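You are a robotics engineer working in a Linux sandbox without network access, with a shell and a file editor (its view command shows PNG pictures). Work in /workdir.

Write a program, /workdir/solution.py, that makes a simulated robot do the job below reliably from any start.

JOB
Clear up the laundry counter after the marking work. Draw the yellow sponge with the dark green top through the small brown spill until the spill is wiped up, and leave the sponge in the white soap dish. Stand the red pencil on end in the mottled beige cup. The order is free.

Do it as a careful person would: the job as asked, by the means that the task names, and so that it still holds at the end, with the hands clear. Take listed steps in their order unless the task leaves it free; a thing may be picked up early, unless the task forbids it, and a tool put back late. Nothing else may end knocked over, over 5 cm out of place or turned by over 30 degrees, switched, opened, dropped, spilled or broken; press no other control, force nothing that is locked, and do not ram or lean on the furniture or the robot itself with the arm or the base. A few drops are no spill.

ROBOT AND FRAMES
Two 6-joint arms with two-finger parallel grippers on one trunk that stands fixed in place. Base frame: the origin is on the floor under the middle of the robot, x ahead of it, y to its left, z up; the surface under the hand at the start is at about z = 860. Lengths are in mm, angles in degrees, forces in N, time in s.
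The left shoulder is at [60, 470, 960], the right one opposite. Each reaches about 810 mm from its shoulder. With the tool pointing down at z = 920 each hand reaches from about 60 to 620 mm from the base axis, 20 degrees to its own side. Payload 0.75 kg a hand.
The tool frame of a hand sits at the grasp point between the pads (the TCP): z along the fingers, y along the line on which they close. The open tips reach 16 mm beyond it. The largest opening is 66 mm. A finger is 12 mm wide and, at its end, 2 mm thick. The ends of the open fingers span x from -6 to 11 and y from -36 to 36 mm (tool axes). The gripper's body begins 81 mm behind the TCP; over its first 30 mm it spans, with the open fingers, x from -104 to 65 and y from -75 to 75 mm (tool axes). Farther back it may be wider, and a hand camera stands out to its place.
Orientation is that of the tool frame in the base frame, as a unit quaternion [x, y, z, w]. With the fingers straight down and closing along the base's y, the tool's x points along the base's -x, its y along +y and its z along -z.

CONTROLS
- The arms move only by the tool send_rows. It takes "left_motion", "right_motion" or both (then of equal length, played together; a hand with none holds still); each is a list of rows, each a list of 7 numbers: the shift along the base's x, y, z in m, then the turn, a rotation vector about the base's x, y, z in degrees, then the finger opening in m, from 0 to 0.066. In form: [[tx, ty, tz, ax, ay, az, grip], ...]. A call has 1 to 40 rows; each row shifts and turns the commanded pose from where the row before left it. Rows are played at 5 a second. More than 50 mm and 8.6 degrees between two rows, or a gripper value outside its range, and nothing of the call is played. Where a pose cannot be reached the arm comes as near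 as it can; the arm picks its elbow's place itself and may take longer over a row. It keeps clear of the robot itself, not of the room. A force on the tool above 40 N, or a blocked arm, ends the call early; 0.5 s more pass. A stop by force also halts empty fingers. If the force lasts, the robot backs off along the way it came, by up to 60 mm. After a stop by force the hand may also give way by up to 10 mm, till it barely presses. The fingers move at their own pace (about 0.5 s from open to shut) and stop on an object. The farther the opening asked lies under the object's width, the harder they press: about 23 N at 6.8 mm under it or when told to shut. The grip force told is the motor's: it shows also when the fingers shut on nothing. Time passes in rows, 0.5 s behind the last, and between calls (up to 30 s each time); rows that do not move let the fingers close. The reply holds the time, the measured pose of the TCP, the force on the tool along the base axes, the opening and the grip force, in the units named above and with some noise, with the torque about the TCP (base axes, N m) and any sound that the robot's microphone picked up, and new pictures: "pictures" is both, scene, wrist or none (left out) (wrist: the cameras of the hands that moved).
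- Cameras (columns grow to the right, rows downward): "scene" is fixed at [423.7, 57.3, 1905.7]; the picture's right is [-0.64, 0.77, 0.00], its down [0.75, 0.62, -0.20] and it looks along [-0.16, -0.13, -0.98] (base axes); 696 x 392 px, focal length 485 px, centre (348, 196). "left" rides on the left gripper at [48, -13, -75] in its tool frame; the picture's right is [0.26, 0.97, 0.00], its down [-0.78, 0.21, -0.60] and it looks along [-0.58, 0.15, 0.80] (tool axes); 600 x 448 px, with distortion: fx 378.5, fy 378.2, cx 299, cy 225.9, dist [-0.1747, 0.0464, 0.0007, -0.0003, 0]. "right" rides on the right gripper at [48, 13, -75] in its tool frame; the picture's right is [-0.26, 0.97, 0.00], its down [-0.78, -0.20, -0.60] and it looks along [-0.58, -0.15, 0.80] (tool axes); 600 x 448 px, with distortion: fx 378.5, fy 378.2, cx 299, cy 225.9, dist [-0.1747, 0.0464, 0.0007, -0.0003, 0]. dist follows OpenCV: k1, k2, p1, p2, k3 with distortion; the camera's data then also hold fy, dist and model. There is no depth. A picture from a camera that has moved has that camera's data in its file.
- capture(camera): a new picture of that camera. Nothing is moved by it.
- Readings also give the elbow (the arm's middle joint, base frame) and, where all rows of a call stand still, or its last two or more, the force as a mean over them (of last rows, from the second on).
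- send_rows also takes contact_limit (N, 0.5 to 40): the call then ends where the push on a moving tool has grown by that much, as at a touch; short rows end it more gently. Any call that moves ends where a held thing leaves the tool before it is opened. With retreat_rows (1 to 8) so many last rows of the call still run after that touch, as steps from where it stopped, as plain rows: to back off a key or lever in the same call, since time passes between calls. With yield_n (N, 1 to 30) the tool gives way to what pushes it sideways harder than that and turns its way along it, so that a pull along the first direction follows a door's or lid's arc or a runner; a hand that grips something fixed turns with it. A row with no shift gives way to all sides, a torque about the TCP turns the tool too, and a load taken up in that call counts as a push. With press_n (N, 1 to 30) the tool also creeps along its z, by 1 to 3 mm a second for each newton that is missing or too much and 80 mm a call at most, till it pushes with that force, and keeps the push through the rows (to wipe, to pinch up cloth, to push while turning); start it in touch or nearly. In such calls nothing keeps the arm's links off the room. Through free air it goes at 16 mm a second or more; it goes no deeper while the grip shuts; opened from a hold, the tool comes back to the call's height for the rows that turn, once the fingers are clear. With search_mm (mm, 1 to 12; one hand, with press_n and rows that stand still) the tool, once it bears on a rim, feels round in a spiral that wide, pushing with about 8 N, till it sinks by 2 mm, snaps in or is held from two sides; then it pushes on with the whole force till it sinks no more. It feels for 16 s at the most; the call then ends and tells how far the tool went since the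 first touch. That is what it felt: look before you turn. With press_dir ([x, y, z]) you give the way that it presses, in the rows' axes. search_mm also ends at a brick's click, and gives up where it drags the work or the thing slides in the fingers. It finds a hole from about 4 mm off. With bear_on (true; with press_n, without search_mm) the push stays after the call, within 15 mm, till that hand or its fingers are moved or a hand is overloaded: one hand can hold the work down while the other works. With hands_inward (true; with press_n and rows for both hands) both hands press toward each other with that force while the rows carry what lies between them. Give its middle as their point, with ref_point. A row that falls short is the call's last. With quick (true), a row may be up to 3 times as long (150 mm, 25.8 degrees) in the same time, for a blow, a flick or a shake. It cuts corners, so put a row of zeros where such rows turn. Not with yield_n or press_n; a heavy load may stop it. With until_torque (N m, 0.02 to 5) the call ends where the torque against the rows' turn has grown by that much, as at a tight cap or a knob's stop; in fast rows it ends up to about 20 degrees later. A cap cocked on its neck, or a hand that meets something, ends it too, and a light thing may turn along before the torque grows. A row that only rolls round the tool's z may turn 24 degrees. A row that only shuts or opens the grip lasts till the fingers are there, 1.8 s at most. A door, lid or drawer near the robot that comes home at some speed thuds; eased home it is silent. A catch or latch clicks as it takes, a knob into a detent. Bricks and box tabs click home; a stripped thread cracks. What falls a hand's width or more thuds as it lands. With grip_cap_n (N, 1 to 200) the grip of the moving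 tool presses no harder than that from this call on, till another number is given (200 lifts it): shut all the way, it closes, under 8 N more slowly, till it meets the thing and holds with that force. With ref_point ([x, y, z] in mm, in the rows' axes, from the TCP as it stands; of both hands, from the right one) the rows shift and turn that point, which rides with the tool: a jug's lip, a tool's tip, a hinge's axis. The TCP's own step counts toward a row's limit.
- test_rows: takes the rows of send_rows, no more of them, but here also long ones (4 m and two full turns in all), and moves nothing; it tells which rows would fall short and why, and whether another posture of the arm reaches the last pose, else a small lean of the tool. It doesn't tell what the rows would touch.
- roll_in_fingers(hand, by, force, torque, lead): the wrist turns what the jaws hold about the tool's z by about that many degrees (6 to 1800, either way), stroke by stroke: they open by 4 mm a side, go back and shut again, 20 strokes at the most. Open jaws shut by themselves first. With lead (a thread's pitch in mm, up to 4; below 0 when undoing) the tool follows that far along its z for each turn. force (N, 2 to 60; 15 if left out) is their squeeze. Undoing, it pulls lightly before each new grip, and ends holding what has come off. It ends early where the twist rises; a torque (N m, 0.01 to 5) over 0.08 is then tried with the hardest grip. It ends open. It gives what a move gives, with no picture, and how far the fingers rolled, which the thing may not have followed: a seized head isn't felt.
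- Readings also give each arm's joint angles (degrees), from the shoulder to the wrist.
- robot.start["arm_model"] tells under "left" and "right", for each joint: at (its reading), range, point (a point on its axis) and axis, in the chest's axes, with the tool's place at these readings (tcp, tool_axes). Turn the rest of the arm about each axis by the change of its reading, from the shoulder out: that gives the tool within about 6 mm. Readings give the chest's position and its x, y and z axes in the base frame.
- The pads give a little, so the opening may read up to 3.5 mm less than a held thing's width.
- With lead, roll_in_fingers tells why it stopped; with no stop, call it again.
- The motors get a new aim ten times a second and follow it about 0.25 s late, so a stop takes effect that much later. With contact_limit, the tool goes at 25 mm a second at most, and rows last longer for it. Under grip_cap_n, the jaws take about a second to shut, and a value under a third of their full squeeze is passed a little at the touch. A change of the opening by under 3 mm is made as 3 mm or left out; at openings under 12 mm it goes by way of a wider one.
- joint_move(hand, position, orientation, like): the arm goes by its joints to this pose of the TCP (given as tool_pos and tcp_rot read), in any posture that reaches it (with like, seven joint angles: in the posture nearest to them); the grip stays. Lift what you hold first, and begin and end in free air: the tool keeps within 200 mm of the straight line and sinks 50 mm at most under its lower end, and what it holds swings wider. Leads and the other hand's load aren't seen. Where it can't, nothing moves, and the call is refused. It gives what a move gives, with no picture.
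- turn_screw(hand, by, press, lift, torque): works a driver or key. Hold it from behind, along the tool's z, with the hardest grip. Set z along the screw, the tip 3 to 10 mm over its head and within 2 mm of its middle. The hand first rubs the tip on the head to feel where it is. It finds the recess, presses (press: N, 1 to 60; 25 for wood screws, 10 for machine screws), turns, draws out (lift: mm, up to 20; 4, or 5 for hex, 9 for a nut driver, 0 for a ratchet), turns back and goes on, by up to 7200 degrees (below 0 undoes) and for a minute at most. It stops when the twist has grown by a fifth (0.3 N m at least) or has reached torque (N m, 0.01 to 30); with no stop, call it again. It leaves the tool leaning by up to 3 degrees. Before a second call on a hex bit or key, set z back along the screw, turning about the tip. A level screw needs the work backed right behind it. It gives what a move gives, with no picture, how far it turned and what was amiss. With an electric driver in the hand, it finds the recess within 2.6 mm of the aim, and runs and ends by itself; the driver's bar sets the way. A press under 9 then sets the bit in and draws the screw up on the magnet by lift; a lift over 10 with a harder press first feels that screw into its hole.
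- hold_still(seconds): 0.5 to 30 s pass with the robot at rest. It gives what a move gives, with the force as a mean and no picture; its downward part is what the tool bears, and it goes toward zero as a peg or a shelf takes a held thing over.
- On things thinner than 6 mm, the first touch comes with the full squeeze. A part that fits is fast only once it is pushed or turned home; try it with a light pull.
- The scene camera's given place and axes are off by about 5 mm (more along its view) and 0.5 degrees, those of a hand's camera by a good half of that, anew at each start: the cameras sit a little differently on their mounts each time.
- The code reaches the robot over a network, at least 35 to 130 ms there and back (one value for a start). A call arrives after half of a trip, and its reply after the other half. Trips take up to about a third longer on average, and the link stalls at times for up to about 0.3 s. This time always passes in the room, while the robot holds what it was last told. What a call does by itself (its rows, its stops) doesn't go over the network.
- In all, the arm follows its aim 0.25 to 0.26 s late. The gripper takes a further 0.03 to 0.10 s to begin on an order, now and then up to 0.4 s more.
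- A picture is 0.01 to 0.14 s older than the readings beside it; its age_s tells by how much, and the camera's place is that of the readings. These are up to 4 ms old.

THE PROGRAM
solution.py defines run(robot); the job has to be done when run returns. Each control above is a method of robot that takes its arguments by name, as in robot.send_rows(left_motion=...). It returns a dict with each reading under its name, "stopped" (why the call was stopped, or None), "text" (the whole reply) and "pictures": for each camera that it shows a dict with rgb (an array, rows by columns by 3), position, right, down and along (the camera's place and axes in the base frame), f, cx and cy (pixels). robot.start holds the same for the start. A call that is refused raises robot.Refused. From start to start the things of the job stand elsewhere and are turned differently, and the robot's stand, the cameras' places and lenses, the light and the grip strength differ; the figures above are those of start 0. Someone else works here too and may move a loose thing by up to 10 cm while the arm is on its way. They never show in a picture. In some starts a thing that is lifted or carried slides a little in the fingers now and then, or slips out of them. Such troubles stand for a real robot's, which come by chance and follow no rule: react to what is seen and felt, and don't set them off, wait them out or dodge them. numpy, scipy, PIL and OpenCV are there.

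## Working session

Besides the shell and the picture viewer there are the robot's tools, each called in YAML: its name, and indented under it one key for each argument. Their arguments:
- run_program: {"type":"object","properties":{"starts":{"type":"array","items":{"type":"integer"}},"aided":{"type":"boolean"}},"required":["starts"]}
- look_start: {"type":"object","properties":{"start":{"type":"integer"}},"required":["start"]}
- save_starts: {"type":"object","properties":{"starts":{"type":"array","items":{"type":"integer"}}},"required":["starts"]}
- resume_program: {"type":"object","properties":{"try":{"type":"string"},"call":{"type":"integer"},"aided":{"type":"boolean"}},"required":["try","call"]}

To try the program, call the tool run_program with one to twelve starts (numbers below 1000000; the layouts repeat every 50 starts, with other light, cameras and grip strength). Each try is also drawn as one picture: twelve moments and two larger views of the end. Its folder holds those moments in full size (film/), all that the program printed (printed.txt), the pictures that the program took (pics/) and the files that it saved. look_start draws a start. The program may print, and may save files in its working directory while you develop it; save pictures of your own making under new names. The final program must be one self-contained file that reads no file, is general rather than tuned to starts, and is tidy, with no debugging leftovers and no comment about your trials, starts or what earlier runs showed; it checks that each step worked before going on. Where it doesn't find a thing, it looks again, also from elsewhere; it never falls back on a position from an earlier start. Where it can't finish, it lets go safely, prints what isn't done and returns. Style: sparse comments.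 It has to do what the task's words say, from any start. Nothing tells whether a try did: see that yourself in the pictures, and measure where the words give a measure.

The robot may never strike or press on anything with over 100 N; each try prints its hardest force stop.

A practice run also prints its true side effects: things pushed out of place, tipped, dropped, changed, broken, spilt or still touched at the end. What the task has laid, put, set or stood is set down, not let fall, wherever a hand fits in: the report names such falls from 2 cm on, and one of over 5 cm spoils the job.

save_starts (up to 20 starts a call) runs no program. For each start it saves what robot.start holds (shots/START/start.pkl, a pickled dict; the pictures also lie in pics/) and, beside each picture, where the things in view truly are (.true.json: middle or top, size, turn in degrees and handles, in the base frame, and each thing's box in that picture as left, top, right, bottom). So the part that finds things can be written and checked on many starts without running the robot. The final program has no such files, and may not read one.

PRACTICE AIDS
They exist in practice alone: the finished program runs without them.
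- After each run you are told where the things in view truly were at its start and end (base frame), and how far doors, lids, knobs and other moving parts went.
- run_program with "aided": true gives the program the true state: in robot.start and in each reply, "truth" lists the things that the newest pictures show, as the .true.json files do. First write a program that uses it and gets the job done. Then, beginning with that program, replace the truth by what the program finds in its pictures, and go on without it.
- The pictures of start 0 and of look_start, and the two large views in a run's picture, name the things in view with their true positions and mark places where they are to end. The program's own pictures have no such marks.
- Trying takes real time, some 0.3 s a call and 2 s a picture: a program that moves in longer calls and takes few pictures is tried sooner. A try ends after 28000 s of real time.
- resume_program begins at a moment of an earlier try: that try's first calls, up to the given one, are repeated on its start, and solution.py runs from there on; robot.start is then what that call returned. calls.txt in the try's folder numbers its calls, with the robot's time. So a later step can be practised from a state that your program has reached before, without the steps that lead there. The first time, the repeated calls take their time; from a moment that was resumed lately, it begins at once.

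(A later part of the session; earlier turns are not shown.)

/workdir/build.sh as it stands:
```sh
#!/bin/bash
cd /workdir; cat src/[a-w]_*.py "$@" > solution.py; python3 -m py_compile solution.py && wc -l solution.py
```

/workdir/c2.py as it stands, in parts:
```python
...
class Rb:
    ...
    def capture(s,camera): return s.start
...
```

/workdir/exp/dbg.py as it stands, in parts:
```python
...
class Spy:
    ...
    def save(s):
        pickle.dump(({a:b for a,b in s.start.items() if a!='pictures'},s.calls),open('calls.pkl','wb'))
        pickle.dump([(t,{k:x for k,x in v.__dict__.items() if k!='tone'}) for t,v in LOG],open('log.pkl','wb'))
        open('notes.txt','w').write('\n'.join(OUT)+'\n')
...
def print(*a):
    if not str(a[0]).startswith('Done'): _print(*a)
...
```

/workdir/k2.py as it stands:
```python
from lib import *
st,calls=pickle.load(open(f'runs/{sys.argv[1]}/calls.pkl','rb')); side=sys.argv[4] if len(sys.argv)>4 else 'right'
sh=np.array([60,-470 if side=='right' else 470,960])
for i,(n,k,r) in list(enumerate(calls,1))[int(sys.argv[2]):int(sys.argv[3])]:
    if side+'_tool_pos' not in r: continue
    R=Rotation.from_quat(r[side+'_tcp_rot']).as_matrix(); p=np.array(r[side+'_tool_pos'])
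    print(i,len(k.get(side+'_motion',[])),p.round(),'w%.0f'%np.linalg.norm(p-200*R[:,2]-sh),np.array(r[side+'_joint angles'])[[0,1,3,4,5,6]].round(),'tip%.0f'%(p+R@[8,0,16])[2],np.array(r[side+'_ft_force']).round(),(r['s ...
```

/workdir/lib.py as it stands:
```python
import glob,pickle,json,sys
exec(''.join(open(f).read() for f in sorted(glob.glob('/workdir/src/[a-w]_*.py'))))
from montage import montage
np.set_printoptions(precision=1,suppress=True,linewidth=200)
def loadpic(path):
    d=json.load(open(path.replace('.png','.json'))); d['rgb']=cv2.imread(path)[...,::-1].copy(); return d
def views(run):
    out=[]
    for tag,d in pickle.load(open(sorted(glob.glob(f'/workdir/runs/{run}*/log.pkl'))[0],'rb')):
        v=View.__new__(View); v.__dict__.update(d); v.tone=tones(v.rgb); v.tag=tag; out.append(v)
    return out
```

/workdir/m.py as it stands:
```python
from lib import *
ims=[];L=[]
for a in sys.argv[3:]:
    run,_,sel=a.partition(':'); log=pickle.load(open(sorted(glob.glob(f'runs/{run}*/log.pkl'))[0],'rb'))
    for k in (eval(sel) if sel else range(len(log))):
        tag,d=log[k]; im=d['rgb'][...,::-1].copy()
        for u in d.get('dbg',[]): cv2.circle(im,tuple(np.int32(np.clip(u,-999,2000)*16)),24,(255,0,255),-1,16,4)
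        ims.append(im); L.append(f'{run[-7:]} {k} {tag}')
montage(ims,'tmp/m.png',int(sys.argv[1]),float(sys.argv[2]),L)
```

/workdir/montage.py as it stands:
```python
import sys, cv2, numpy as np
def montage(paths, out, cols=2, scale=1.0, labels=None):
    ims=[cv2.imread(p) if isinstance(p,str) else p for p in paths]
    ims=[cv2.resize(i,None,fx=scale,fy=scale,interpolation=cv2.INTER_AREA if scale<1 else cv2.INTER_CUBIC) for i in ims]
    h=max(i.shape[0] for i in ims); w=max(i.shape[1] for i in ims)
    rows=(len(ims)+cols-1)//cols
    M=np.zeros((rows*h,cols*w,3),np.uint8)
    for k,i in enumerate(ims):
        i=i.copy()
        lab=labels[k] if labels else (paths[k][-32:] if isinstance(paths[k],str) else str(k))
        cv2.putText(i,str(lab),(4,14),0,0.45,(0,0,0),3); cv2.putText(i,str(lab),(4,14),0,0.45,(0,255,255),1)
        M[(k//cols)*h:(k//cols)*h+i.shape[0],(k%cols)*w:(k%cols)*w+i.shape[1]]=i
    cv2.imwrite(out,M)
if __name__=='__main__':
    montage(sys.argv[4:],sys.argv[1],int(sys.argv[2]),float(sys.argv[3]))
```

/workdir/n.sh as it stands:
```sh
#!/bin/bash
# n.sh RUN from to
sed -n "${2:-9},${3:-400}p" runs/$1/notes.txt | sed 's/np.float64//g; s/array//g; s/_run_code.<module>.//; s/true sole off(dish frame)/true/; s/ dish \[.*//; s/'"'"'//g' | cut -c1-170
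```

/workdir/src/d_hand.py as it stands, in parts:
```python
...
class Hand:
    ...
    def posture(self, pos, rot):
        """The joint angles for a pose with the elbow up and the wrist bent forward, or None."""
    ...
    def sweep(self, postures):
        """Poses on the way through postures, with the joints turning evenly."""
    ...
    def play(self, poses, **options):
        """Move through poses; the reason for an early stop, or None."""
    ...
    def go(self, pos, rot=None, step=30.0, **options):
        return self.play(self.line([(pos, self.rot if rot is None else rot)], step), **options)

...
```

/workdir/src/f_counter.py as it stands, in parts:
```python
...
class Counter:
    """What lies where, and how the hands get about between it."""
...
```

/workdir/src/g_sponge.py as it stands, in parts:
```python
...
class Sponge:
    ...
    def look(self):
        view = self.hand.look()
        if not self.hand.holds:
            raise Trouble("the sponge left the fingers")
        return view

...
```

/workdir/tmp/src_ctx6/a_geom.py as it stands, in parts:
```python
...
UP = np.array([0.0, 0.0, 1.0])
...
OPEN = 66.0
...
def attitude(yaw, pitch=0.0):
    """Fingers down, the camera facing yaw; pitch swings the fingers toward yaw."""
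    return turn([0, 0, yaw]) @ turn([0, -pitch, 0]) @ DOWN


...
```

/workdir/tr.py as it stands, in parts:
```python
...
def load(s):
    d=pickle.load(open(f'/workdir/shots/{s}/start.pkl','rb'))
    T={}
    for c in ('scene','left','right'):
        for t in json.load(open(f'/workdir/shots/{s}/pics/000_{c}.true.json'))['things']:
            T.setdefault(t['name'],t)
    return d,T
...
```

run_program:
  starts: [1,10,15,25,24,29]

```text
start 1: the program ran to its end; ended at 392 s after 180 calls; force stops 0; side effects: bath sponge was dropped, not set down; picture: runs/028_start1/film.png
truly, at the start (base frame, mm): sponge middle [396.0, -84.0, 876.0]; soap dish middle [549.0, -108.0, 868.0], turned 129.0 degrees; eye pencil middle [455.0, 183.0, 864.0], turned -178.0 degrees; brush cup middle [536.0, 174.0, 905.0], turned 120.0 degrees; ultrasonic cleaner start button middle [571.0, 320.0, 909.0], slid to -0.0 (shut 0.0, open 4.0)
truly, at the end (base frame, mm): sponge middle [376.0, -362.0, 882.0]; soap dish middle [549.0, -108.0, 868.0], turned 129.0 degrees; eye pencil middle [535.0, 169.0, 933.0], turned 85.0 degrees; brush cup middle [536.0, 174.0, 905.0], turned 120.0 degrees; green wiping cloth middle [462.0, -422.0, 863.0], its own corners [[365.0, -319.0, 863.0], [357.0, -515.0, 863.0], [556.0, -522.0, 864.0], [561.0, -325.0, 865.0]], 100% lying open
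truly, parts that move: ultrasonic cleaner start button slides from 0 (shut) to 4 (open) mm: -0 at the start, -0 to -0 on the way, -0 at the end; ultrasonic cleaner lid turns from 0 (shut) to 105 (open) degrees: -0 at the start, -0 to -0 on the way, -0 at the end; towel warmer door turns from 0 (shut) to 110 (open) degrees: 0 at the start, 0 to 0 on the way, 0 at the end; battery charger spring contact slides from 0 (shut) to 4 (open) mm: -0 at the start, -0 to -0 on the way, -0 at the end; cleaning cupboard right door turns from 0 (shut) to 100 (open) degrees: 0 at the start, 0 to 0 on the way, 0 at the end; hand vacuum power button slides from 0 (shut) to 2 (open) mm: -0 at the start, -0 to -0 on the way, -0 at the end
Trouble: the sponge is not where it was.
Trouble: the sponge is not where it was.
Trouble: the sponge is not where it was.
Trouble: the sponge is not where it was.
Trouble: the sponge is not where it was.
Trouble: the sponge is not where it was.
Trouble: the sponge is not where it was.
Trouble: the sponge is not where it was.
Trouble: the sponge is not where it was.
Trouble: the sponge is not where it was.
Trouble: the sponge is not where it was.
Not done: wiping up the spill.
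Not done: leaving the sponge in the soap dish.
calls 180

start 10: the program ran to its end; ended at 193 s after 101 calls; force stops 0; side effects: none; picture: runs/028_start10/film.png
truly, at the start (base frame, mm): sponge middle [449.0, -217.0, 876.0]; soap dish middle [574.0, -246.0, 868.0], turned -76.0 degrees; eye pencil middle [377.0, 57.0, 864.0], turned -163.0 degrees; brush cup middle [428.0, 185.0, 905.0], turned 113.0 degrees; green wiping cloth middle [412.0, -422.0, 863.0], its own corners [[313.0, -318.0, 863.0], [307.0, -516.0, 863.0], [506.0, -522.0, 864.0], [512.0, -325.0, 865.0]], 100% lying open; ultrasonic cleaner start button middle [521.0, 320.0, 909.0], slid to -0.0 (shut 0.0, open 4.0); ultrasonic cleaner lid middle [608.0, 360.0, 984.0], turned to -0.0 degrees (shut 0.0, open 105.0)
truly, at the end (base frame, mm): sponge middle [571.0, -245.0, 880.0]; soap dish middle [574.0, -246.0, 868.0], turned -76.0 degrees; eye pencil middle [428.0, 178.0, 923.0], turned -111.0 degrees; brush cup middle [428.0, 185.0, 905.0], turned 114.0 degrees; mixing cup middle [420.0, 600.0, 903.0], turned -90.0 degrees; green wiping cloth middle [412.0, -422.0, 863.0], its own corners [[313.0, -318.0, 863.0], [307.0, -516.0, 863.0], [506.0, -522.0, 864.0], [512.0, -325.0, 865.0]], 100% lying open; ultrasonic cleaner start button middle [521.0, 320.0, 909.0], slid to -0.0 (shut 0.0, open 4.0); towel warmer door middle [577.0, -661.0, 1059.0], turned to 0.0 degrees (shut 0.0, open 110.0); ultrasonic cleaner lid middle [608.0, 360.0, 984.0], turned to -0.0 degrees (shut 0.0, open 105.0); ultrasonic cleaner middle [592.0, 360.0, 920.0], turned -90.0 degrees
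truly, parts that move: ultrasonic cleaner start button slides from 0 (shut) to 4 (open) mm: -0 at the start, -0 to -0 on the way, -0 at the end; ultrasonic cleaner lid turns from 0 (shut) to 105 (open) degrees: -0 at the start, -0 to -0 on the way, -0 at the end; towel warmer door turns from 0 (shut) to 110 (open) degrees: 0 at the start, 0 to 0 on the way, 0 at the end; hand vacuum power button slides from 0 (shut) to 2 (open) mm: -0 at the start, -0 to -0 on the way, -0 at the end; mending chest top drawer slides from 0 (shut) to 420 (open) mm: 0 at the start, 0 to 0 on the way, 0 at the end; battery charger spring contact slides from 0 (shut) to 4 (open) mm: -0 at the start, -0 to -0 on the way, -0 at the end; cleaning cupboard right door turns from 0 (shut) to 100 (open) degrees: 0 at the start, 0 to 0 on the way, 0 at the end
calls 101

start 15: the program ran to its end; ended at 195 s after 101 calls; force stops 0; side effects: none; picture: runs/028_start15/film.png
truly, at the start (base frame, mm): sponge middle [309.0, -44.0, 876.0]; soap dish middle [610.0, -244.0, 868.0], turned -95.0 degrees; eye pencil middle [435.0, 128.0, 864.0], turned -125.0 degrees; brush cup middle [329.0, 255.0, 905.0], turned -91.0 degrees; ultrasonic cleaner start button middle [521.0, 320.0, 909.0], slid to -0.0 (shut 0.0, open 4.0)
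truly, at the end (base frame, mm): sponge middle [608.0, -244.0, 880.0]; soap dish middle [610.0, -244.0, 868.0], turned -95.0 degrees; eye pencil middle [329.0, 247.0, 923.0], turned -169.0 degrees; brush cup middle [329.0, 255.0, 905.0], turned -91.0 degrees; mixing cup middle [420.0, 600.0, 903.0], turned -90.0 degrees; green wiping cloth middle [412.0, -422.0, 863.0], its own corners [[313.0, -318.0, 863.0], [307.0, -516.0, 863.0], [506.0, -522.0, 864.0], [512.0, -325.0, 865.0]], 100% lying open; towel warmer door middle [577.0, -661.0, 1059.0], turned to 0.0 degrees (shut 0.0, open 110.0); ultrasonic cleaner lid middle [608.0, 360.0, 984.0], turned to -0.0 degrees (shut 0.0, open 105.0); ultrasonic cleaner middle [592.0, 360.0, 920.0], turned -90.0 degrees
truly, parts that move: ultrasonic cleaner start button slides from 0 (shut) to 4 (open) mm: -0 at the start, -0 to -0 on the way, -0 at the end; ultrasonic cleaner lid turns from 0 (shut) to 105 (open) degrees: -0 at the start, -0 to -0 on the way, -0 at the end; towel warmer door turns from 0 (shut) to 110 (open) degrees: 0 at the start, 0 to 0 on the way, 0 at the end; battery charger spring contact slides from 0 (shut) to 4 (open) mm: -0 at the start, -0 to -0 on the way, -0 at the end
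calls 101

start 25: the program ran to its end; ended at 246 s after 120 calls; force stops 0; side effects: none; picture: runs/028_start25/film.png
truly, at the start (base frame, mm): sponge middle [496.0, -44.0, 876.0]; soap dish middle [596.0, -112.0, 868.0], turned -88.0 degrees; eye pencil middle [364.0, 77.0, 864.0], turned -180.0 degrees; brush cup middle [385.0, 263.0, 905.0], turned 65.0 degrees; ultrasonic cleaner start button middle [521.0, 370.0, 909.0], slid to -0.0 (shut 0.0, open 4.0); ultrasonic cleaner lid middle [608.0, 410.0, 984.0], turned to -0.0 degrees (shut 0.0, open 105.0); green wiping cloth middle [412.0, -372.0, 863.0], its own corners [[313.0, -268.0, 863.0], [307.0, -466.0, 863.0], [506.0, -472.0, 864.0], [512.0, -275.0, 865.0]], 100% lying open; ultrasonic cleaner middle [592.0, 410.0, 920.0], turned -90.0 degrees
truly, at the end (base frame, mm): sponge middle [597.0, -112.0, 880.0]; soap dish middle [596.0, -112.0, 868.0], turned -88.0 degrees; eye pencil middle [461.0, 225.0, 923.0], turned -168.0 degrees; brush cup middle [456.0, 232.0, 905.0], turned 69.0 degrees; mixing cup middle [420.0, 650.0, 903.0], turned -90.0 degrees; green wiping cloth middle [412.0, -372.0, 863.0], its own corners [[313.0, -268.0, 863.0], [307.0, -466.0, 863.0], [506.0, -472.0, 864.0], [512.0, -275.0, 865.0]], 100% lying open; ultrasonic cleaner start button middle [521.0, 370.0, 909.0], slid to -0.0 (shut 0.0, open 4.0); towel warmer door middle [577.0, -611.0, 1059.0], turned to 0.0 degrees (shut 0.0, open 110.0); ultrasonic cleaner lid middle [608.0, 410.0, 984.0], turned to -0.0 degrees (shut 0.0, open 105.0); ultrasonic cleaner middle [592.0, 410.0, 920.0], turned -90.0 degrees
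truly, parts that move: ultrasonic cleaner start button slides from 0 (shut) to 4 (open) mm: -0 at the start, -0 to -0 on the way, -0 at the end; ultrasonic cleaner lid turns from 0 (shut) to 105 (open) degrees: -0 at the start, -0 to -0 on the way, -0 at the end; towel warmer door turns from 0 (shut) to 110 (open) degrees: 0 at the start, 0 to 0 on the way, 0 at the end; hand vacuum power button slides from 0 (shut) to 2 (open) mm: -0 at the start, -0 to -0 on the way, -0 at the end; battery charger spring contact slides from 0 (shut) to 4 (open) mm: -0 at the start, -0 to -0 on the way, -0 at the end; sensor soap dispenser switch turns from -11 (shut) to 11 (open) degrees: -11 at the start, -11 to -11 on the way, -11 at the end; laundry chest top drawer slides from 0 (shut) to 420 (open) mm: 0 at the start, 0 to 0 on the way, 0 at the end; glass cleaner spray trigger turns from 0 (shut) to 24 (open) degrees: -0 at the start, -0 to -0 on the way, -0 at the end
Trouble: the cup is not where it was.
calls 120

start 24: the program ran to its end; ended at 202 s after 98 calls; force stops 0; side effects: none; picture: runs/028_start24/film.png
truly, at the start (base frame, mm): sponge middle [386.0, -20.0, 876.0]; soap dish middle [667.0, -138.0, 868.0], turned -26.0 degrees; eye pencil middle [404.0, 133.0, 864.0], turned 148.0 degrees; brush cup middle [410.0, 253.0, 905.0], turned -22.0 degrees; ultrasonic cleaner start button middle [571.0, 320.0, 909.0], slid to -0.0 (shut 0.0, open 4.0); ultrasonic cleaner lid middle [658.0, 360.0, 984.0], turned to -0.0 degrees (shut 0.0, open 105.0)
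truly, at the end (base frame, mm): sponge middle [412.0, -18.0, 876.0]; soap dish middle [671.0, -77.0, 868.0], turned -26.0 degrees; eye pencil middle [409.0, 245.0, 923.0], turned -175.0 degrees; brush cup middle [410.0, 253.0, 905.0], turned -22.0 degrees; mixing cup middle [470.0, 600.0, 903.0], turned -90.0 degrees; green wiping cloth middle [462.0, -422.0, 863.0], its own corners [[363.0, -318.0, 863.0], [357.0, -516.0, 863.0], [556.0, -522.0, 864.0], [562.0, -325.0, 865.0]], 100% lying open; ultrasonic cleaner start button middle [571.0, 320.0, 909.0], slid to -0.0 (shut 0.0, open 4.0)
truly, parts that move: ultrasonic cleaner start button slides from 0 (shut) to 4 (open) mm: -0 at the start, -0 to -0 on the way, -0 at the end; ultrasonic cleaner lid turns from 0 (shut) to 105 (open) degrees: -0 at the start, -0 to -0 on the way, -0 at the end; towel warmer door turns from 0 (shut) to 110 (open) degrees: 0 at the start, 0 to 0 on the way, 0 at the end; battery charger spring contact slides from 0 (shut) to 4 (open) mm: -0 at the start, -0 to -0 on the way, -0 at the end; cleaning cupboard right door turns from 0 (shut) to 100 (open) degrees: 0 at the start, 0 to 0 on the way, 0 at the end; hand vacuum power button slides from 0 (shut) to 2 (open) mm: -0 at the start, -0 to -0 on the way, -0 at the end
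Trouble: the dish is not where it was.
Trouble: the dish is out of reach.
Trouble: the dish is out of reach.
Trouble: the dish is out of reach.
Trouble: the dish is out of reach.
Trouble: the dish is out of reach.
Not done: leaving the sponge in the soap dish.
calls 98

start 29: the program ran to its end; ended at 209 s after 101 calls; force stops 0; side effects: none; picture: runs/028_start29/film.png
truly, at the start (base frame, mm): sponge middle [360.0, -198.0, 876.0]; soap dish middle [612.0, -156.0, 868.0], turned -84.0 degrees; eye pencil middle [478.0, 127.0, 864.0], turned -95.0 degrees; brush cup middle [449.0, 229.0, 905.0], turned -88.0 degrees; ultrasonic cleaner start button middle [521.0, 320.0, 909.0], slid to -0.0 (shut 0.0, open 4.0); ultrasonic cleaner lid middle [608.0, 360.0, 984.0], turned to -0.0 degrees (shut 0.0, open 105.0)
truly, at the end (base frame, mm): sponge middle [610.0, -156.0, 880.0]; soap dish middle [612.0, -156.0, 868.0], turned -84.0 degrees; eye pencil middle [463.0, 216.0, 930.0], turned 41.0 degrees; brush cup middle [449.0, 229.0, 905.0], turned -88.0 degrees; mixing cup middle [420.0, 600.0, 903.0], turned -90.0 degrees; green wiping cloth middle [412.0, -422.0, 863.0], its own corners [[313.0, -318.0, 863.0], [307.0, -516.0, 863.0], [506.0, -522.0, 864.0], [512.0, -325.0, 865.0]], 100% lying open; ultrasonic cleaner start button middle [521.0, 320.0, 909.0], slid to -0.0 (shut 0.0, open 4.0); towel warmer door middle [577.0, -661.0, 1059.0], turned to 0.0 degrees (shut 0.0, open 110.0); ultrasonic cleaner lid middle [608.0, 360.0, 984.0], turned to -0.0 degrees (shut 0.0, open 105.0); ultrasonic cleaner middle [592.0, 360.0, 920.0], turned -90.0 degrees
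truly, parts that move: ultrasonic cleaner start button slides from 0 (shut) to 4 (open) mm: -0 at the start, -0 to -0 on the way, -0 at the end; ultrasonic cleaner lid turns from 0 (shut) to 105 (open) degrees: -0 at the start, -0 to -0 on the way, -0 at the end; towel warmer door turns from 0 (shut) to 110 (open) degrees: 0 at the start, 0 to 0 on the way, 0 at the end; hand vacuum power button slides from 0 (shut) to 2 (open) mm: -0 at the start, -0 to -0 on the way, -0 at the end; battery charger spring contact slides from 0 (shut) to 4 (open) mm: -0 at the start, -0 to -0 on the way, -0 at the end
calls 101
```

```bash
cd /workdir; ./n.sh 028_start1 7 60 | head -60; python k2.py 028_start1 12 50
```

```text
6 call 11 scene
7 call 12 scene
>> Wiping done call 12
   done -> False
>> Wiping run call 12
>> Sponge take call 12
8 call 14 take/sight/vantage right [329.1 -49.1 969.7] [-18.  12.] 65.9 0.0
     fit_sponge {yaw: (165.56), score: (1.0), centre: ([409.6, -94.4, 894.2]), tilt: ([-3.2, -0.2, -0. ])}
9 call 16 g/take/sight right [385.2 -94.3 934.8] [-13.  48.] 65.9 0.0
     close_sponge shift [-1.3 -0.4  5.5] [ 1.1  1.6 -1.5] 0.91
10 call 26 take/measure/look right [402.  -96.3 922.2] [-16.  48.] 45.8 6.1
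     fit_held None
11 call 30 run/measure/look right [528.1  19.6 919.1] [32. 48.] 45.8 5.9
     fit_held None
12 call 35 run/measure/look right [578.1  15.7 926.9] [62. 52.] 45.8 5.8
     fit_held None
>> Sponge put_back call 35
>> Sponge let_go call 37
13 call 40 put_back/g/let_go right [405.5 -99.2 940.4] [-17.  48.] 65.9 0.1
     close_sponge None
14 call 42 scene
>> Wiping done call 42
   done -> False
>> Wiping run call 42
>> Sponge take call 42
15 call 44 take/sight/vantage right [ 331.4 -310.8  970.9] [-30.  12.] 65.9 0.1
     fit_sponge None
TROUBLE the sponge is not where it was
>> Sponge recover call 44
16 call 49 scene
>> Wiping done call 49
   done -> False
>> Wiping run call 49
>> Sponge take call 49
17 call 51 take/sight/vantage right [ 333.3 -308.6  972.5] [-30.  12.] 65.9 0.1
     fit_sponge None
TROUBLE the sponge is not where it was
>> Sponge recover call 51
18 call 56 scene
>> Wiping done call 56
   done -> False
>> Wiping run call 56
>> Sponge take call 56
19 call 58 take/sight/vantage right [ 332.2 -308.7  972.1] [-29.  12.] 65.9 0.1
     fit_sponge None
TROUBLE the sponge is not where it was
>> Sponge recover call 58
20 call 63 scene
>> Wiping done call 63
   done -> False
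>> Wiping run call 63
>> Sponge take call 63
21 call 65 take/sight/vantage right [ 333.4 -308.8  973.6] [-30.  12.] 65.9 0.1
     fit_sponge None
13 23 [329. -50. 970.] w536 [ 62.  29.  67. -12.  84.  81.] tip952 [ -8. -16.  -2.] 
14 1 [329. -49. 970.] w536 [ 62.  29.  67. -12.  84.  81.] tip952 [ -7. -15.  -2.] 
15 8 [385. -94. 934.] w467 [ 66.  26.  91. -54.  67. 103.] tip917 [ 7. 16. -4.] 
16 1 [385. -94. 934.] w466 [ 66.  26.  91. -54.  67. 103.] tip918 [ 6. 15. -4.] 
17 4 [405. -73. 933.] w539 [ 66.  42.  66. -53.  88.  83.] tip918 [ -8. -19.  -0.] 
18 1 [409. -73. 936.] w541 [ 66.  42.  65. -53.  88.  82.] tip921 [ -9. -19.   1.] 
19 3 [408. -72. 916.] w539 [ 66.  44.  66. -53.  86.  84.] tip901 [2. 3. 5.] 
20 1 [409. -72. 913.] w537 [ 66.  44.  66. -53.  86.  85.] tip898 [1. 4. 5.] 
21 12 [399. -99. 899.] w468 [ 65.  32.  90. -57.  67. 108.] tip883 [-0.  3.  5.] 
22 1 [ 400. -100.  897.] w468 [ 65.  32.  90. -57.  67. 108.] tip881 [-6. -9.  3.] 
23 1 [402. -99. 896.] w470 [ 65.  32.  89. -57.  67. 108.] tip880 [ -6. -14.   2.] 
24 3 [402. -98. 897.] w472 [ 65.  33.  89. -57.  67. 108.] tip881 [ -6. -14.   3.] 
25 2 [402. -97. 926.] w477 [ 65.  30.  87. -56.  69. 104.] tip910 [ 2.  1. -8.] 
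26 1 [402. -96. 927.] w477 [ 65.  30.  87. -56.  69. 104.] tip911 [ 2.  3. -8.] 
27 13 [527.  20. 916.] w551 [ 51.  44.  60. -28.  35.  34.] tip899 [1. 3. 6.] 
28 1 [528.  19. 907.] w547 [ 51.  45.  62. -32.  32.  37.] tip890 [1. 3. 5.] 
29 18 [528.  20. 923.] w549 [ 51.  44.  61. -30.  35.  36.] tip906 [ 0.  1. -9.] 
30 1 [528.  20. 924.] w550 [ 51.  44.  61. -30.  35.  36.] tip907 [ 2.  2. -8.] 
31 10 [576.  12. 919.] w571 [ 39.  50.  50.  27.  36. -41.] tip903 [-4. -4.  3.] 
32 1 [578.   9. 905.] w579 [ 39.  53.  46.  22.  40. -36.] tip888 [-21. -17.   0.] 
33 1 [576.  13. 907.] w580 [ 39.  53.  45.  21.  41. -36.] tip890 [-20. -16.   0.] 
34 24 [578.  16. 932.] w576 [ 39.  50.  48.  24.  37. -39.] tip915 [24. 19. -3.] 
35 1 [578.  16. 932.] w575 [ 39.  50.  48.  24.  37. -39.] tip915 [25. 19. -2.] 
36 29 [ 406. -102.  931.] w478 [ 65.  30.  87. -56.  71. 102.] tip915 [2. 2. 5.] 
37 5 [ 404. -100.  898.] w470 [ 65.  32.  89. -57.  67. 107.] tip882 [-0.  2.  6.] 
38 3 [ 404. -100.  896.] w470 [ 65.  32.  90. -57.  66. 108.] tip880 [-0.  3.  4.] 
39 11 [406. -99. 945.] w481 [ 65.  28.  86. -55.  71. 102.] tip928 [ 1. -0. -8.] 
40 1 [406. -99. 945.] w481 [ 65.  28.  86. -55.  71. 102.] tip929 [ 1.  0. -8.] 
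41 23 [ 230. -468. 1147.] w419 [  5. -34. 104.  -4. 108.   5.] tip1131 [8. 2. 7.] 
43 10 [ 331. -311.  976.] w369 [ 40.  -7. 116. -17.  70.  75.] tip959 [ 1. -1.  6.] 
44 1 [ 331. -311.  976.] w369 [ 40.  -7. 116. -17.  70.  75.] tip958 [1. 0. 6.] 
45 2 [ 331. -311.  975.] w368 [ 40.  -7. 116. -17.  70.  75.] tip957 [-0. -1.  5.] 
46 5 [ 332. -310. 1020.] w396 [ 40.  -9. 110. -16.  79.  73.] tip1003 [ 2.  1. -8.] 
47 2 [ 331. -310. 1021.] w397 [ 40.  -9. 109. -16.  79.  73.] tip1003 [ 1.  0. -8.] 
48 9 [ 230. -469. 1140.] w414 [  5. -34. 105.  -4. 108.   4.] tip1124 [ 2.  2. -7.] 
50 10 [ 333. -309.  978.] w372 [ 41.  -7. 115. -17.  71.  76.] tip960 [ 2. -0.  6.] 
```

View /workdir/runs/028_start1/film.png

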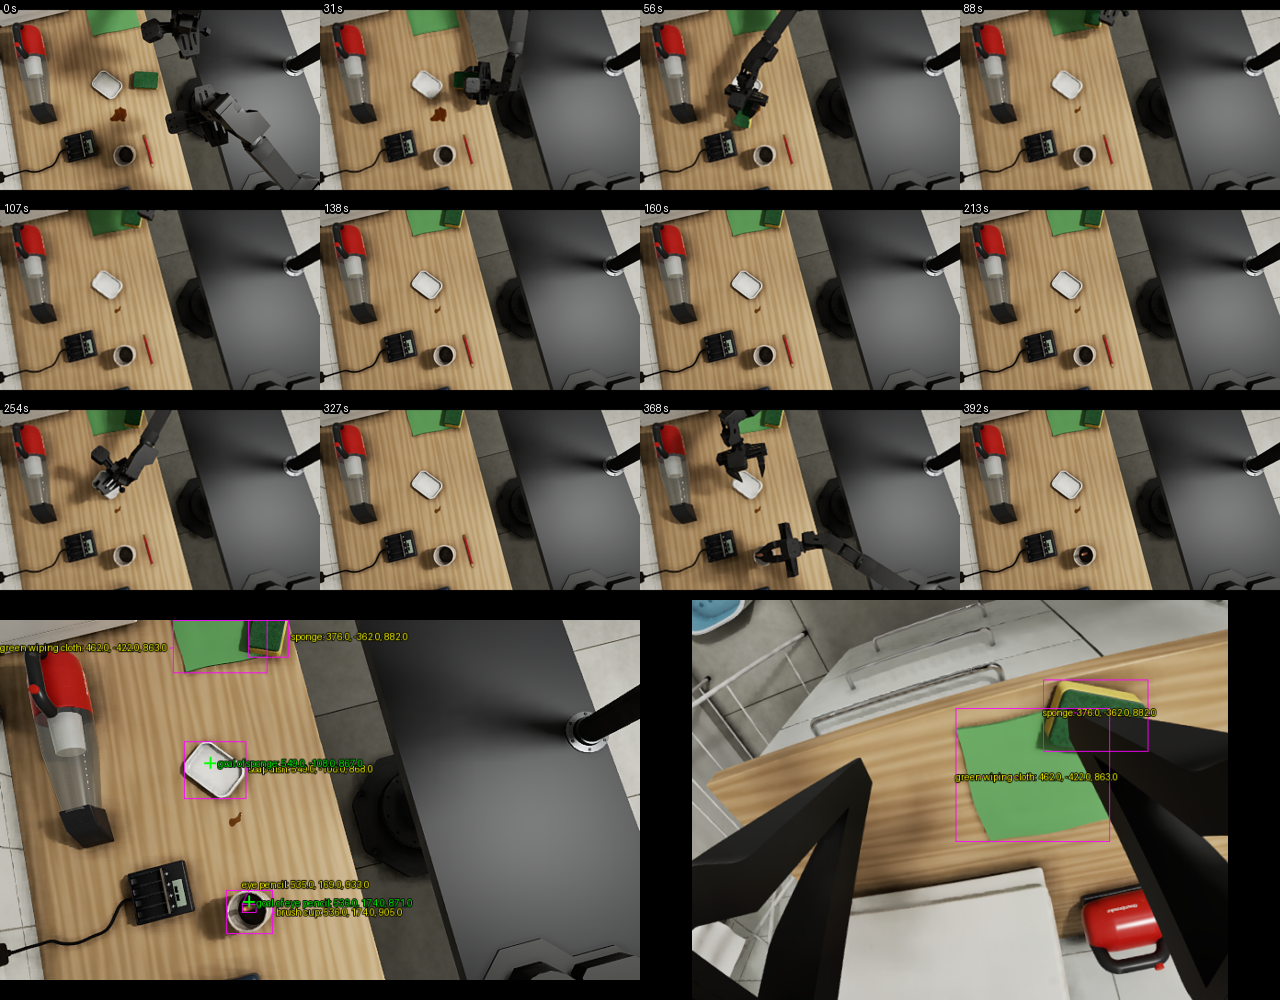

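```bash
cd /workdir && python m.py 3 1 "028_start1:[9,10,11,12,13,15]"
```

```text
(no output)
```

View /workdir/tmp/m.png

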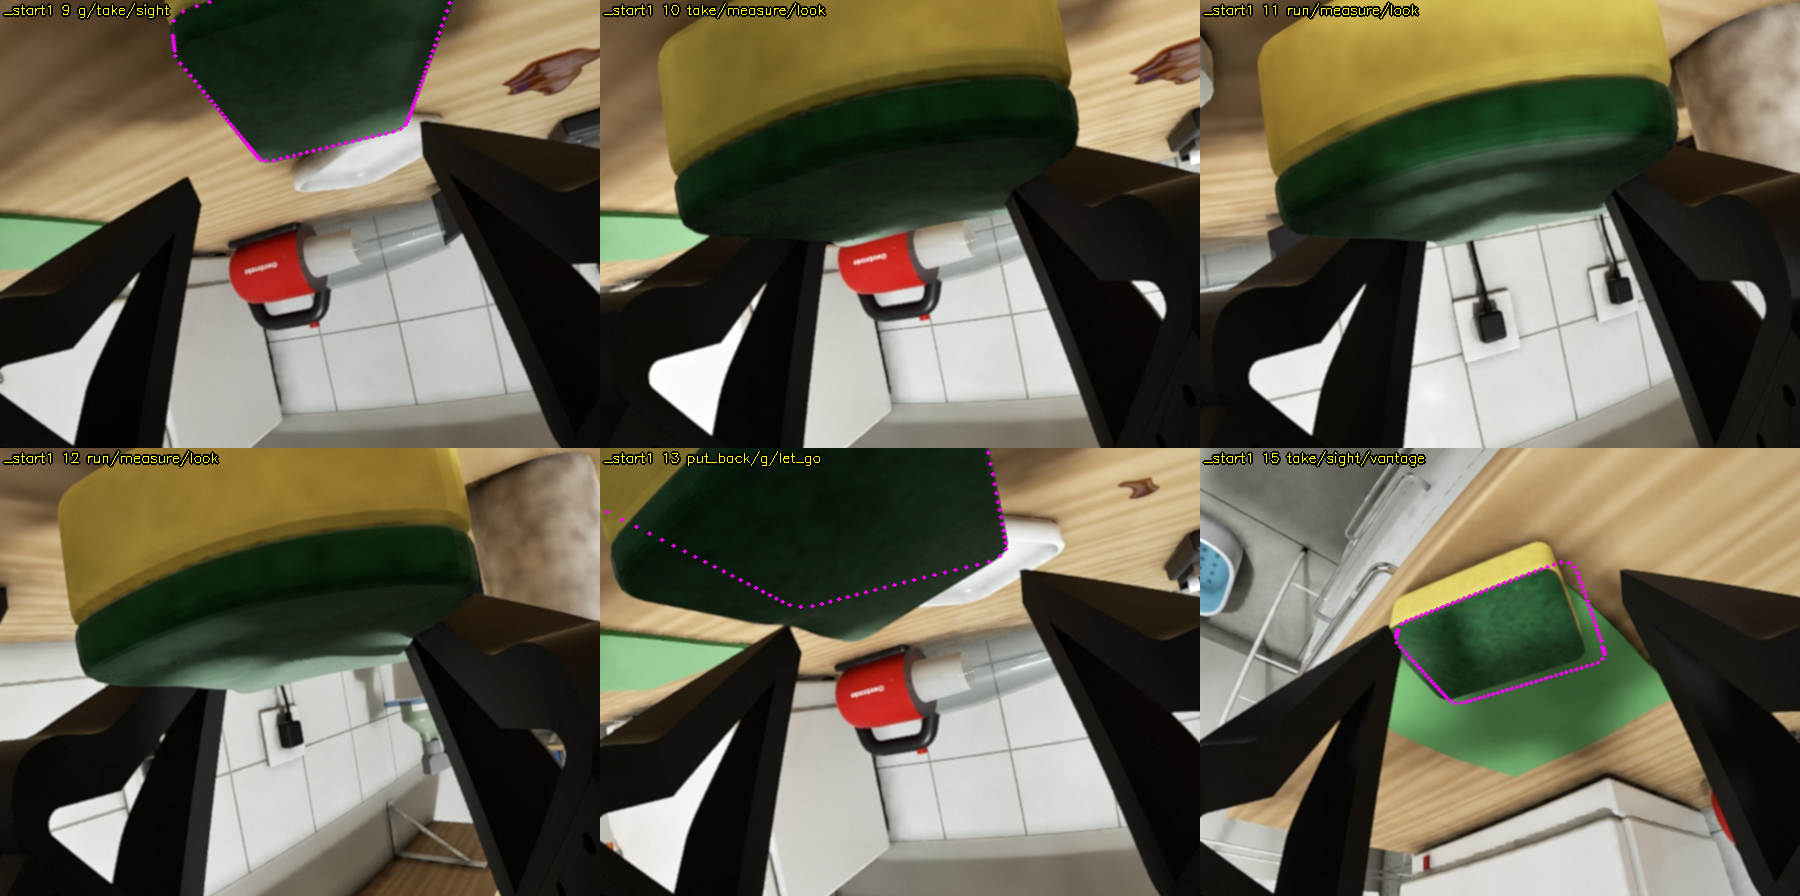

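```bash
cd /workdir; grep -n -E "let_go|TROUBLE|>> (Wip|Stow|Spon)" runs/024_start25/notes.txt | head -30 | cut -c1-130; echo; grep -n -E "let_go|TROUBLE|>> (Wip|Stow|Spon)" runs/024_start15/notes.txt | head -30| cut -c1-130; echo; grep -n -E "let_go|measure|TROUBLE" runs/024_start10/notes.txt | head -12| cut -c1-130
```

```text
9:>> Wiping done call 12
11:>> Wiping run call 12
12:>> Sponge take call 12
25:>> Sponge put_back call 39
26:>> Sponge let_go call 41
27:13 call 44 put_back/g/let_go right [470.4 -48.1 928.8] [-264.   47.] 66.0 0.1
30:>> Wiping done call 46
33:>> Stowing done call 47
35:>> Stowing run call 47
40:>> Sponge take call 51
50:>> Sponge let_go call 69
51:22 call 72 run/g/let_go right [ 585.1 -115.   938.5] [-267.   44.] 66.0 0.1
53:23 call 77 run/g/let_go right [ 591.6 -114.   956.5] [-268.   45.] 66.0 0.3
55:24 call 82 run/g/let_go right [ 591.3 -113.8  952.7] [-268.   45.] 66.0 0.1
57:25 call 87 run/g/let_go right [ 592.9 -113.6  957.7] [-268.   46.] 66.0 0.1
59:TROUBLE the sponge clings to the fingers
60:>> Sponge recover call 89
62:>> Stowing done call 94
64:>> Stowing run call 94
71:TROUBLE the dish is not where it was
72:>> Sponge recover call 102
74:>> Stowing done call 107
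76:>> Stowing run call 107
83:TROUBLE the dish is not where it was
84:>> Sponge recover call 115
86:>> Stowing done call 120
88:>> Stowing run call 120
95:TROUBLE the dish is not where it was
96:>> Sponge recover call 128
98:>> Stowing done call 133

9:>> Wiping done call 12
11:>> Wiping run call 12
12:>> Sponge take call 12
24:>> Sponge put_back call 33
25:>> Sponge let_go call 36
26:13 call 39 put_back/g/let_go right [321.5 -43.5 935.7] [-260.   40.] 65.6 0.1
29:>> Wiping done call 41
32:>> Stowing done call 42
34:>> Stowing run call 42
39:>> Sponge take call 46
48:>> Sponge let_go call 67
49:22 call 70 run/g/let_go right [ 606.2 -240.2  958.5] [87. 27.] 65.6 0.5
52:23 call 75 run/g/let_go right [ 606.5 -238.9  957.9] [86. 27.] 66.0 0.1
54:24 call 80 run/g/let_go right [ 605.9 -238.5  956. ] [87. 27.] 66.0 0.1
57:25 call 85 run/g/let_go right [ 606.2 -238.5  955.6] [87. 27.] 66.0 0.2
60:TROUBLE the sponge clings to the fingers
61:>> Sponge recover call 87
63:>> Stowing done call 92
65:>> Stowing run call 92
74:TROUBLE the sponge is nowhere to be seen
75:>> Sponge recover call 107
77:>> Stowing done call 110
79:>> Stowing run call 110
88:TROUBLE the sponge is nowhere to be seen
89:>> Sponge recover call 125
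91:>> Stowing done call 128
93:>> Stowing run call 128
102:TROUBLE the sponge is nowhere to be seen
103:>> Sponge recover call 143
105:>> Stowing done call 146

17:10 call 28 g/take/measure right [ 445.4 -213.7  923.6] [40. 40.] 43.9 0.0
19:TROUBLE the sponge left the fingers
32:TROUBLE the sponge is not where it was
45:TROUBLE the sponge is not where it was
58:TROUBLE the sponge is not where it was
71:TROUBLE the sponge is not where it was
85:TROUBLE the sponge is not where it was
108:TROUBLE the sponge is not where it was
126:TROUBLE the sponge is not where it was
144:TROUBLE the sponge is not where it was
162:TROUBLE the sponge is not where it was
180:TROUBLE the sponge is not where it was
```

```bash
cd /workdir && python m.py 4 0.75 "024_start25:[21,22,23,25]" "024_start15:[21,22,23,25]" "024_start10:[9,10]" "027_start4:[12,13]"
```

```text
(no output)
```

View /workdir/tmp/m.png

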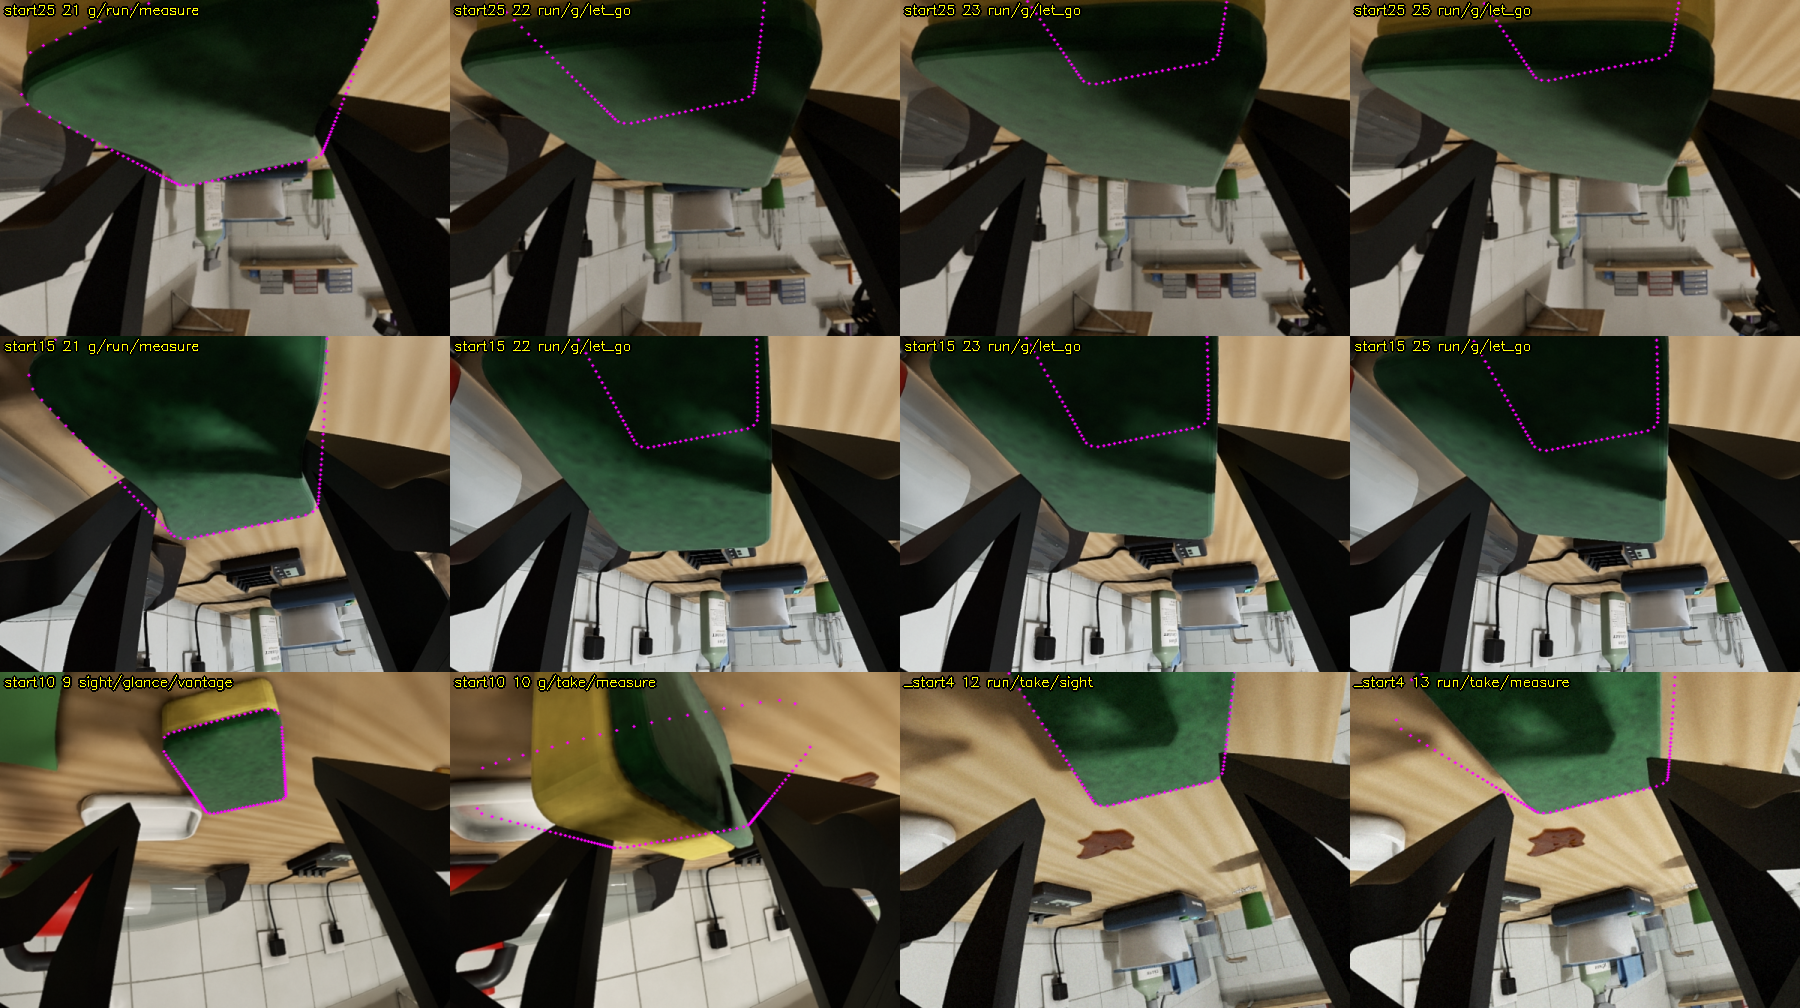

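```bash
cd /workdir && grep -l -i "resume\|arm_model" exp/*.py; cat exp/common.py | head -40; sed -n 36,43p runs/028_start1/calls.txt | cut -c1-200; ls runs/028_start1; python - <<'E'
import pickle
st,calls=pickle.load(open('runs/028_start1/calls.pkl','rb'))
print(list(st)); print(list(calls[39][2]))
E
```

```text
import pickle
LOG=[]
def show(tag,h): print(tag,'t',h.readings['clock'],h.pos.round(1),np.round(yaw_pitch(h.rot),1),'F',h.read('ft_force'),'w',h.width,h.read('gripper_force'),flush=True)
def keep(tag,v):
    LOG.append((tag,{k:x for k,x in v.__dict__.items() if k not in('tone',)}))
def setup(robot):
    rd=dict(robot.start); L=Hand(robot,'left',rd); R=Hand(robot,'right',rd)
    for h,s in((L,1),(R,-1)):
        vs=[View(robot.start['pictures'][h.side])]
        h.go([300,s*330,1130],attitude(-s*20,0)); vs.append(h.look())
        h.go([230,s*470,1130],attitude(-s*20,0)); vs.append(h.look())
        print(h.calibrate(vs),h.eye_pos.round(1))
    return L,R
def scene(robot): return View(robot.capture(camera='scene')['pictures']['scene'])
def truth(rd,name): return [t for t in rd.get('truth',[]) if t['name']==name]
class Spy:
    def __init__(s,r): s.r=r; s.start=r.start; s.Refused=r.Refused; s.calls=[]
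    def __getattr__(s,n):
        f=getattr(s.r,n)
        def g(**k):
            o=f(**k); s.calls.append((n,k,{a:b for a,b in o.items() if a!='pictures'})); return o
        return g
    def save(s): pickle.dump(({a:b for a,b in s.start.items() if a!='pictures'},s.calls),open('calls.pkl','wb')); pickle.dump(LOG,open('log.pkl','wb'))
def tr_sponge(rd):
    t=truth(rd,'sponge')
    return t and (np.int32(t[0]['centre']).tolist(),[int(c[2]) for c in t[0]['corners']],t[0]['top_z'],round(heading(np.subtract(*t[0]['corners'][:2]))%90))
36 69.2 s send_rows
37 70.8 s send_rows
38 72.3 s send_rows
39 75.1 s send_rows
40 75.9 s send_rows
41 81.3 s send_rows
42 81.5 s capture
43 87.6 s send_rows
calls.pkl
calls.txt
film
film.png
log.pkl
notes.txt
pics
printed.txt
solution.py
['stopped', 'text', 'clock', 'left_tool_pos', 'left_tcp_rot', 'left_ft_force', 'left_wrist_torque', 'left_gripper_width', 'left_gripper_force', 'left_joint angles', 'left_elbow', 'right_tool_pos', 'right_tcp_rot', 'right_ft_force', 'right_wrist_torque', 'right_gripper_width', 'right_gripper_force', 'right_joint angles', 'right_elbow', 'chest position', 'chest axes', 'arm_model']
['stopped', 'text', 'clock', 'left_tool_pos', 'left_tcp_rot', 'left_ft_force', 'left_mean force', 'left_wrist_torque', 'left_gripper_width', 'left_gripper_force', 'left_joint angles', 'left_elbow', 'right_tool_pos', 'right_tcp_rot', 'right_ft_force', 'right_mean force', 'right_wrist_torque', 'right_gripper_width', 'right_gripper_force', 'right_joint angles', 'right_elbow', "right joints allow a turn about the tool's z of", 'chest position', 'chest axes']
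```

```bash
cd /workdir && cat > mkresume.py <<'E'
"""mkresume.py RUN -> exp/state.py : resumed(robot) gives (Spy robot, Counter) in a resume_program"""
from lib import *
run=sys.argv[1]; st,calls=pickle.load(open(f'runs/{run}/calls.pkl','rb')); V=views(run)
eyes={v.side:[x.tolist() for x in v.eye] for v in V if hasattr(v,'eye')}
open('exp/state.py','w').write(f'''

ARM_MODEL={st['arm_model']!r}
EYES={eyes!r}
def resumed(robot):
    robot=Spy(robot); start=dict(robot.start); start['arm_model']=ARM_MODEL
    start['pictures']={{c:robot.r.capture(camera=c)['pictures'][c] for c in('left','right')}}
    robot.start=start; C=Counter(robot)
    for h in(C.left,C.right):
        h.eye_pos,h.eye_rot=map(np.array,EYES[h.side]); h.grip=min(OPEN,h.width+0.2)
    return robot,C
''')
E
python mkresume.py 028_start1
cat > exp/e21.py <<'E'


def run(robot):
    robot,C=resumed(robot); L,R=C.left,C.right; R.grip=OPEN
    try:
        L.play(L.sweep([L.posture(np.array([340,200,1080.]),attitude(-60,30)),L.posture(np.array([390,20,965.]),attitude(-85,35))]))
        L.look(); R.look()
        pos,rot=R.pos,R.rot
        for dz in (-16,-32,-44):
            R.go(pos+dz*UP,rot,step=6); L.look(); R.look()
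        R.go(pos,rot,step=6); L.look(); R.look()
        R.go(pos+40*UP,rot,step=6); L.look(); R.look()
    finally: robot.save()
E
./build.sh exp/dbg.py exp/state.py exp/e21.py
```

```text
1847 solution.py
```

resume_program:
  try: "028_start1"
  call: 40

```text
start 1: the program ran to its end; ended at 99 s after 20 calls; force stops 0; side effects: none; picture: runs/029_start1/film.png
truly, at the start (base frame, mm): sponge middle [396.0, -84.0, 876.0]; soap dish middle [549.0, -108.0, 868.0], turned 129.0 degrees; eye pencil middle [455.0, 183.0, 864.0], turned -178.0 degrees; brush cup middle [536.0, 174.0, 905.0], turned 120.0 degrees; ultrasonic cleaner start button middle [571.0, 320.0, 909.0], slid to -0.0 (shut 0.0, open 4.0)
truly, at the end (base frame, mm): sponge middle [389.0, -95.0, 876.0]; soap dish middle [549.0, -108.0, 868.0], turned 129.0 degrees; eye pencil middle [455.0, 183.0, 864.0], turned -178.0 degrees; brush cup middle [536.0, 174.0, 905.0], turned 120.0 degrees; battery charger middle [700.0, 100.0, 875.0], turned -90.0 degrees; green wiping cloth middle [462.0, -422.0, 863.0], its own corners [[363.0, -318.0, 863.0], [357.0, -516.0, 863.0], [556.0, -522.0, 864.0], [562.0, -325.0, 865.0]], 100% lying open; battery charger spring contact middle [739.0, 68.0, 886.0], slid to -0.0 (shut 0.0, open 4.0); battery charger spring contact middle [739.0, 89.0, 886.0], slid to -0.0 (shut 0.0, open 4.0); battery charger spring contact middle [739.0, 110.0, 886.0], slid to -0.0 (shut 0.0, open 4.0); battery charger spring contact middle [739.0, 131.0, 886.0], slid to -0.0 (shut 0.0, open 4.0); ultrasonic cleaner middle [642.0, 360.0, 920.0], turned -90.0 degrees; hand vacuum middle [800.0, -209.0, 936.0], turned -90.0 degrees; hand vacuum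 power button middle [800.0, -289.0, 1012.0], slid to -0.0 (shut 0.0, open 2.0)
truly, parts that move: ultrasonic cleaner start button slides from 0 (shut) to 4 (open) mm: -0 at the start, -0 to -0 on the way, -0 at the end; ultrasonic cleaner lid turns from 0 (shut) to 105 (open) degrees: -0 at the start, -0 to -0 on the way, -0 at the end; towel warmer door turns from 0 (shut) to 110 (open) degrees: 0 at the start, 0 to 0 on the way, 0 at the end; battery charger spring contact slides from 0 (shut) to 4 (open) mm: -0 at the start, -0 to -0 on the way, -0 at the end; cleaning cupboard right door turns from 0 (shut) to 100 (open) degrees: 0 at the start, 0 to 0 on the way, 0 at the end; hand vacuum power button slides from 0 (shut) to 2 (open) mm: -0 at the start, -0 to -0 on the way, -0 at the end
```

```bash
cd /workdir; python m.py 4 0.75 "029_start1"
```

```text
(no output)
```

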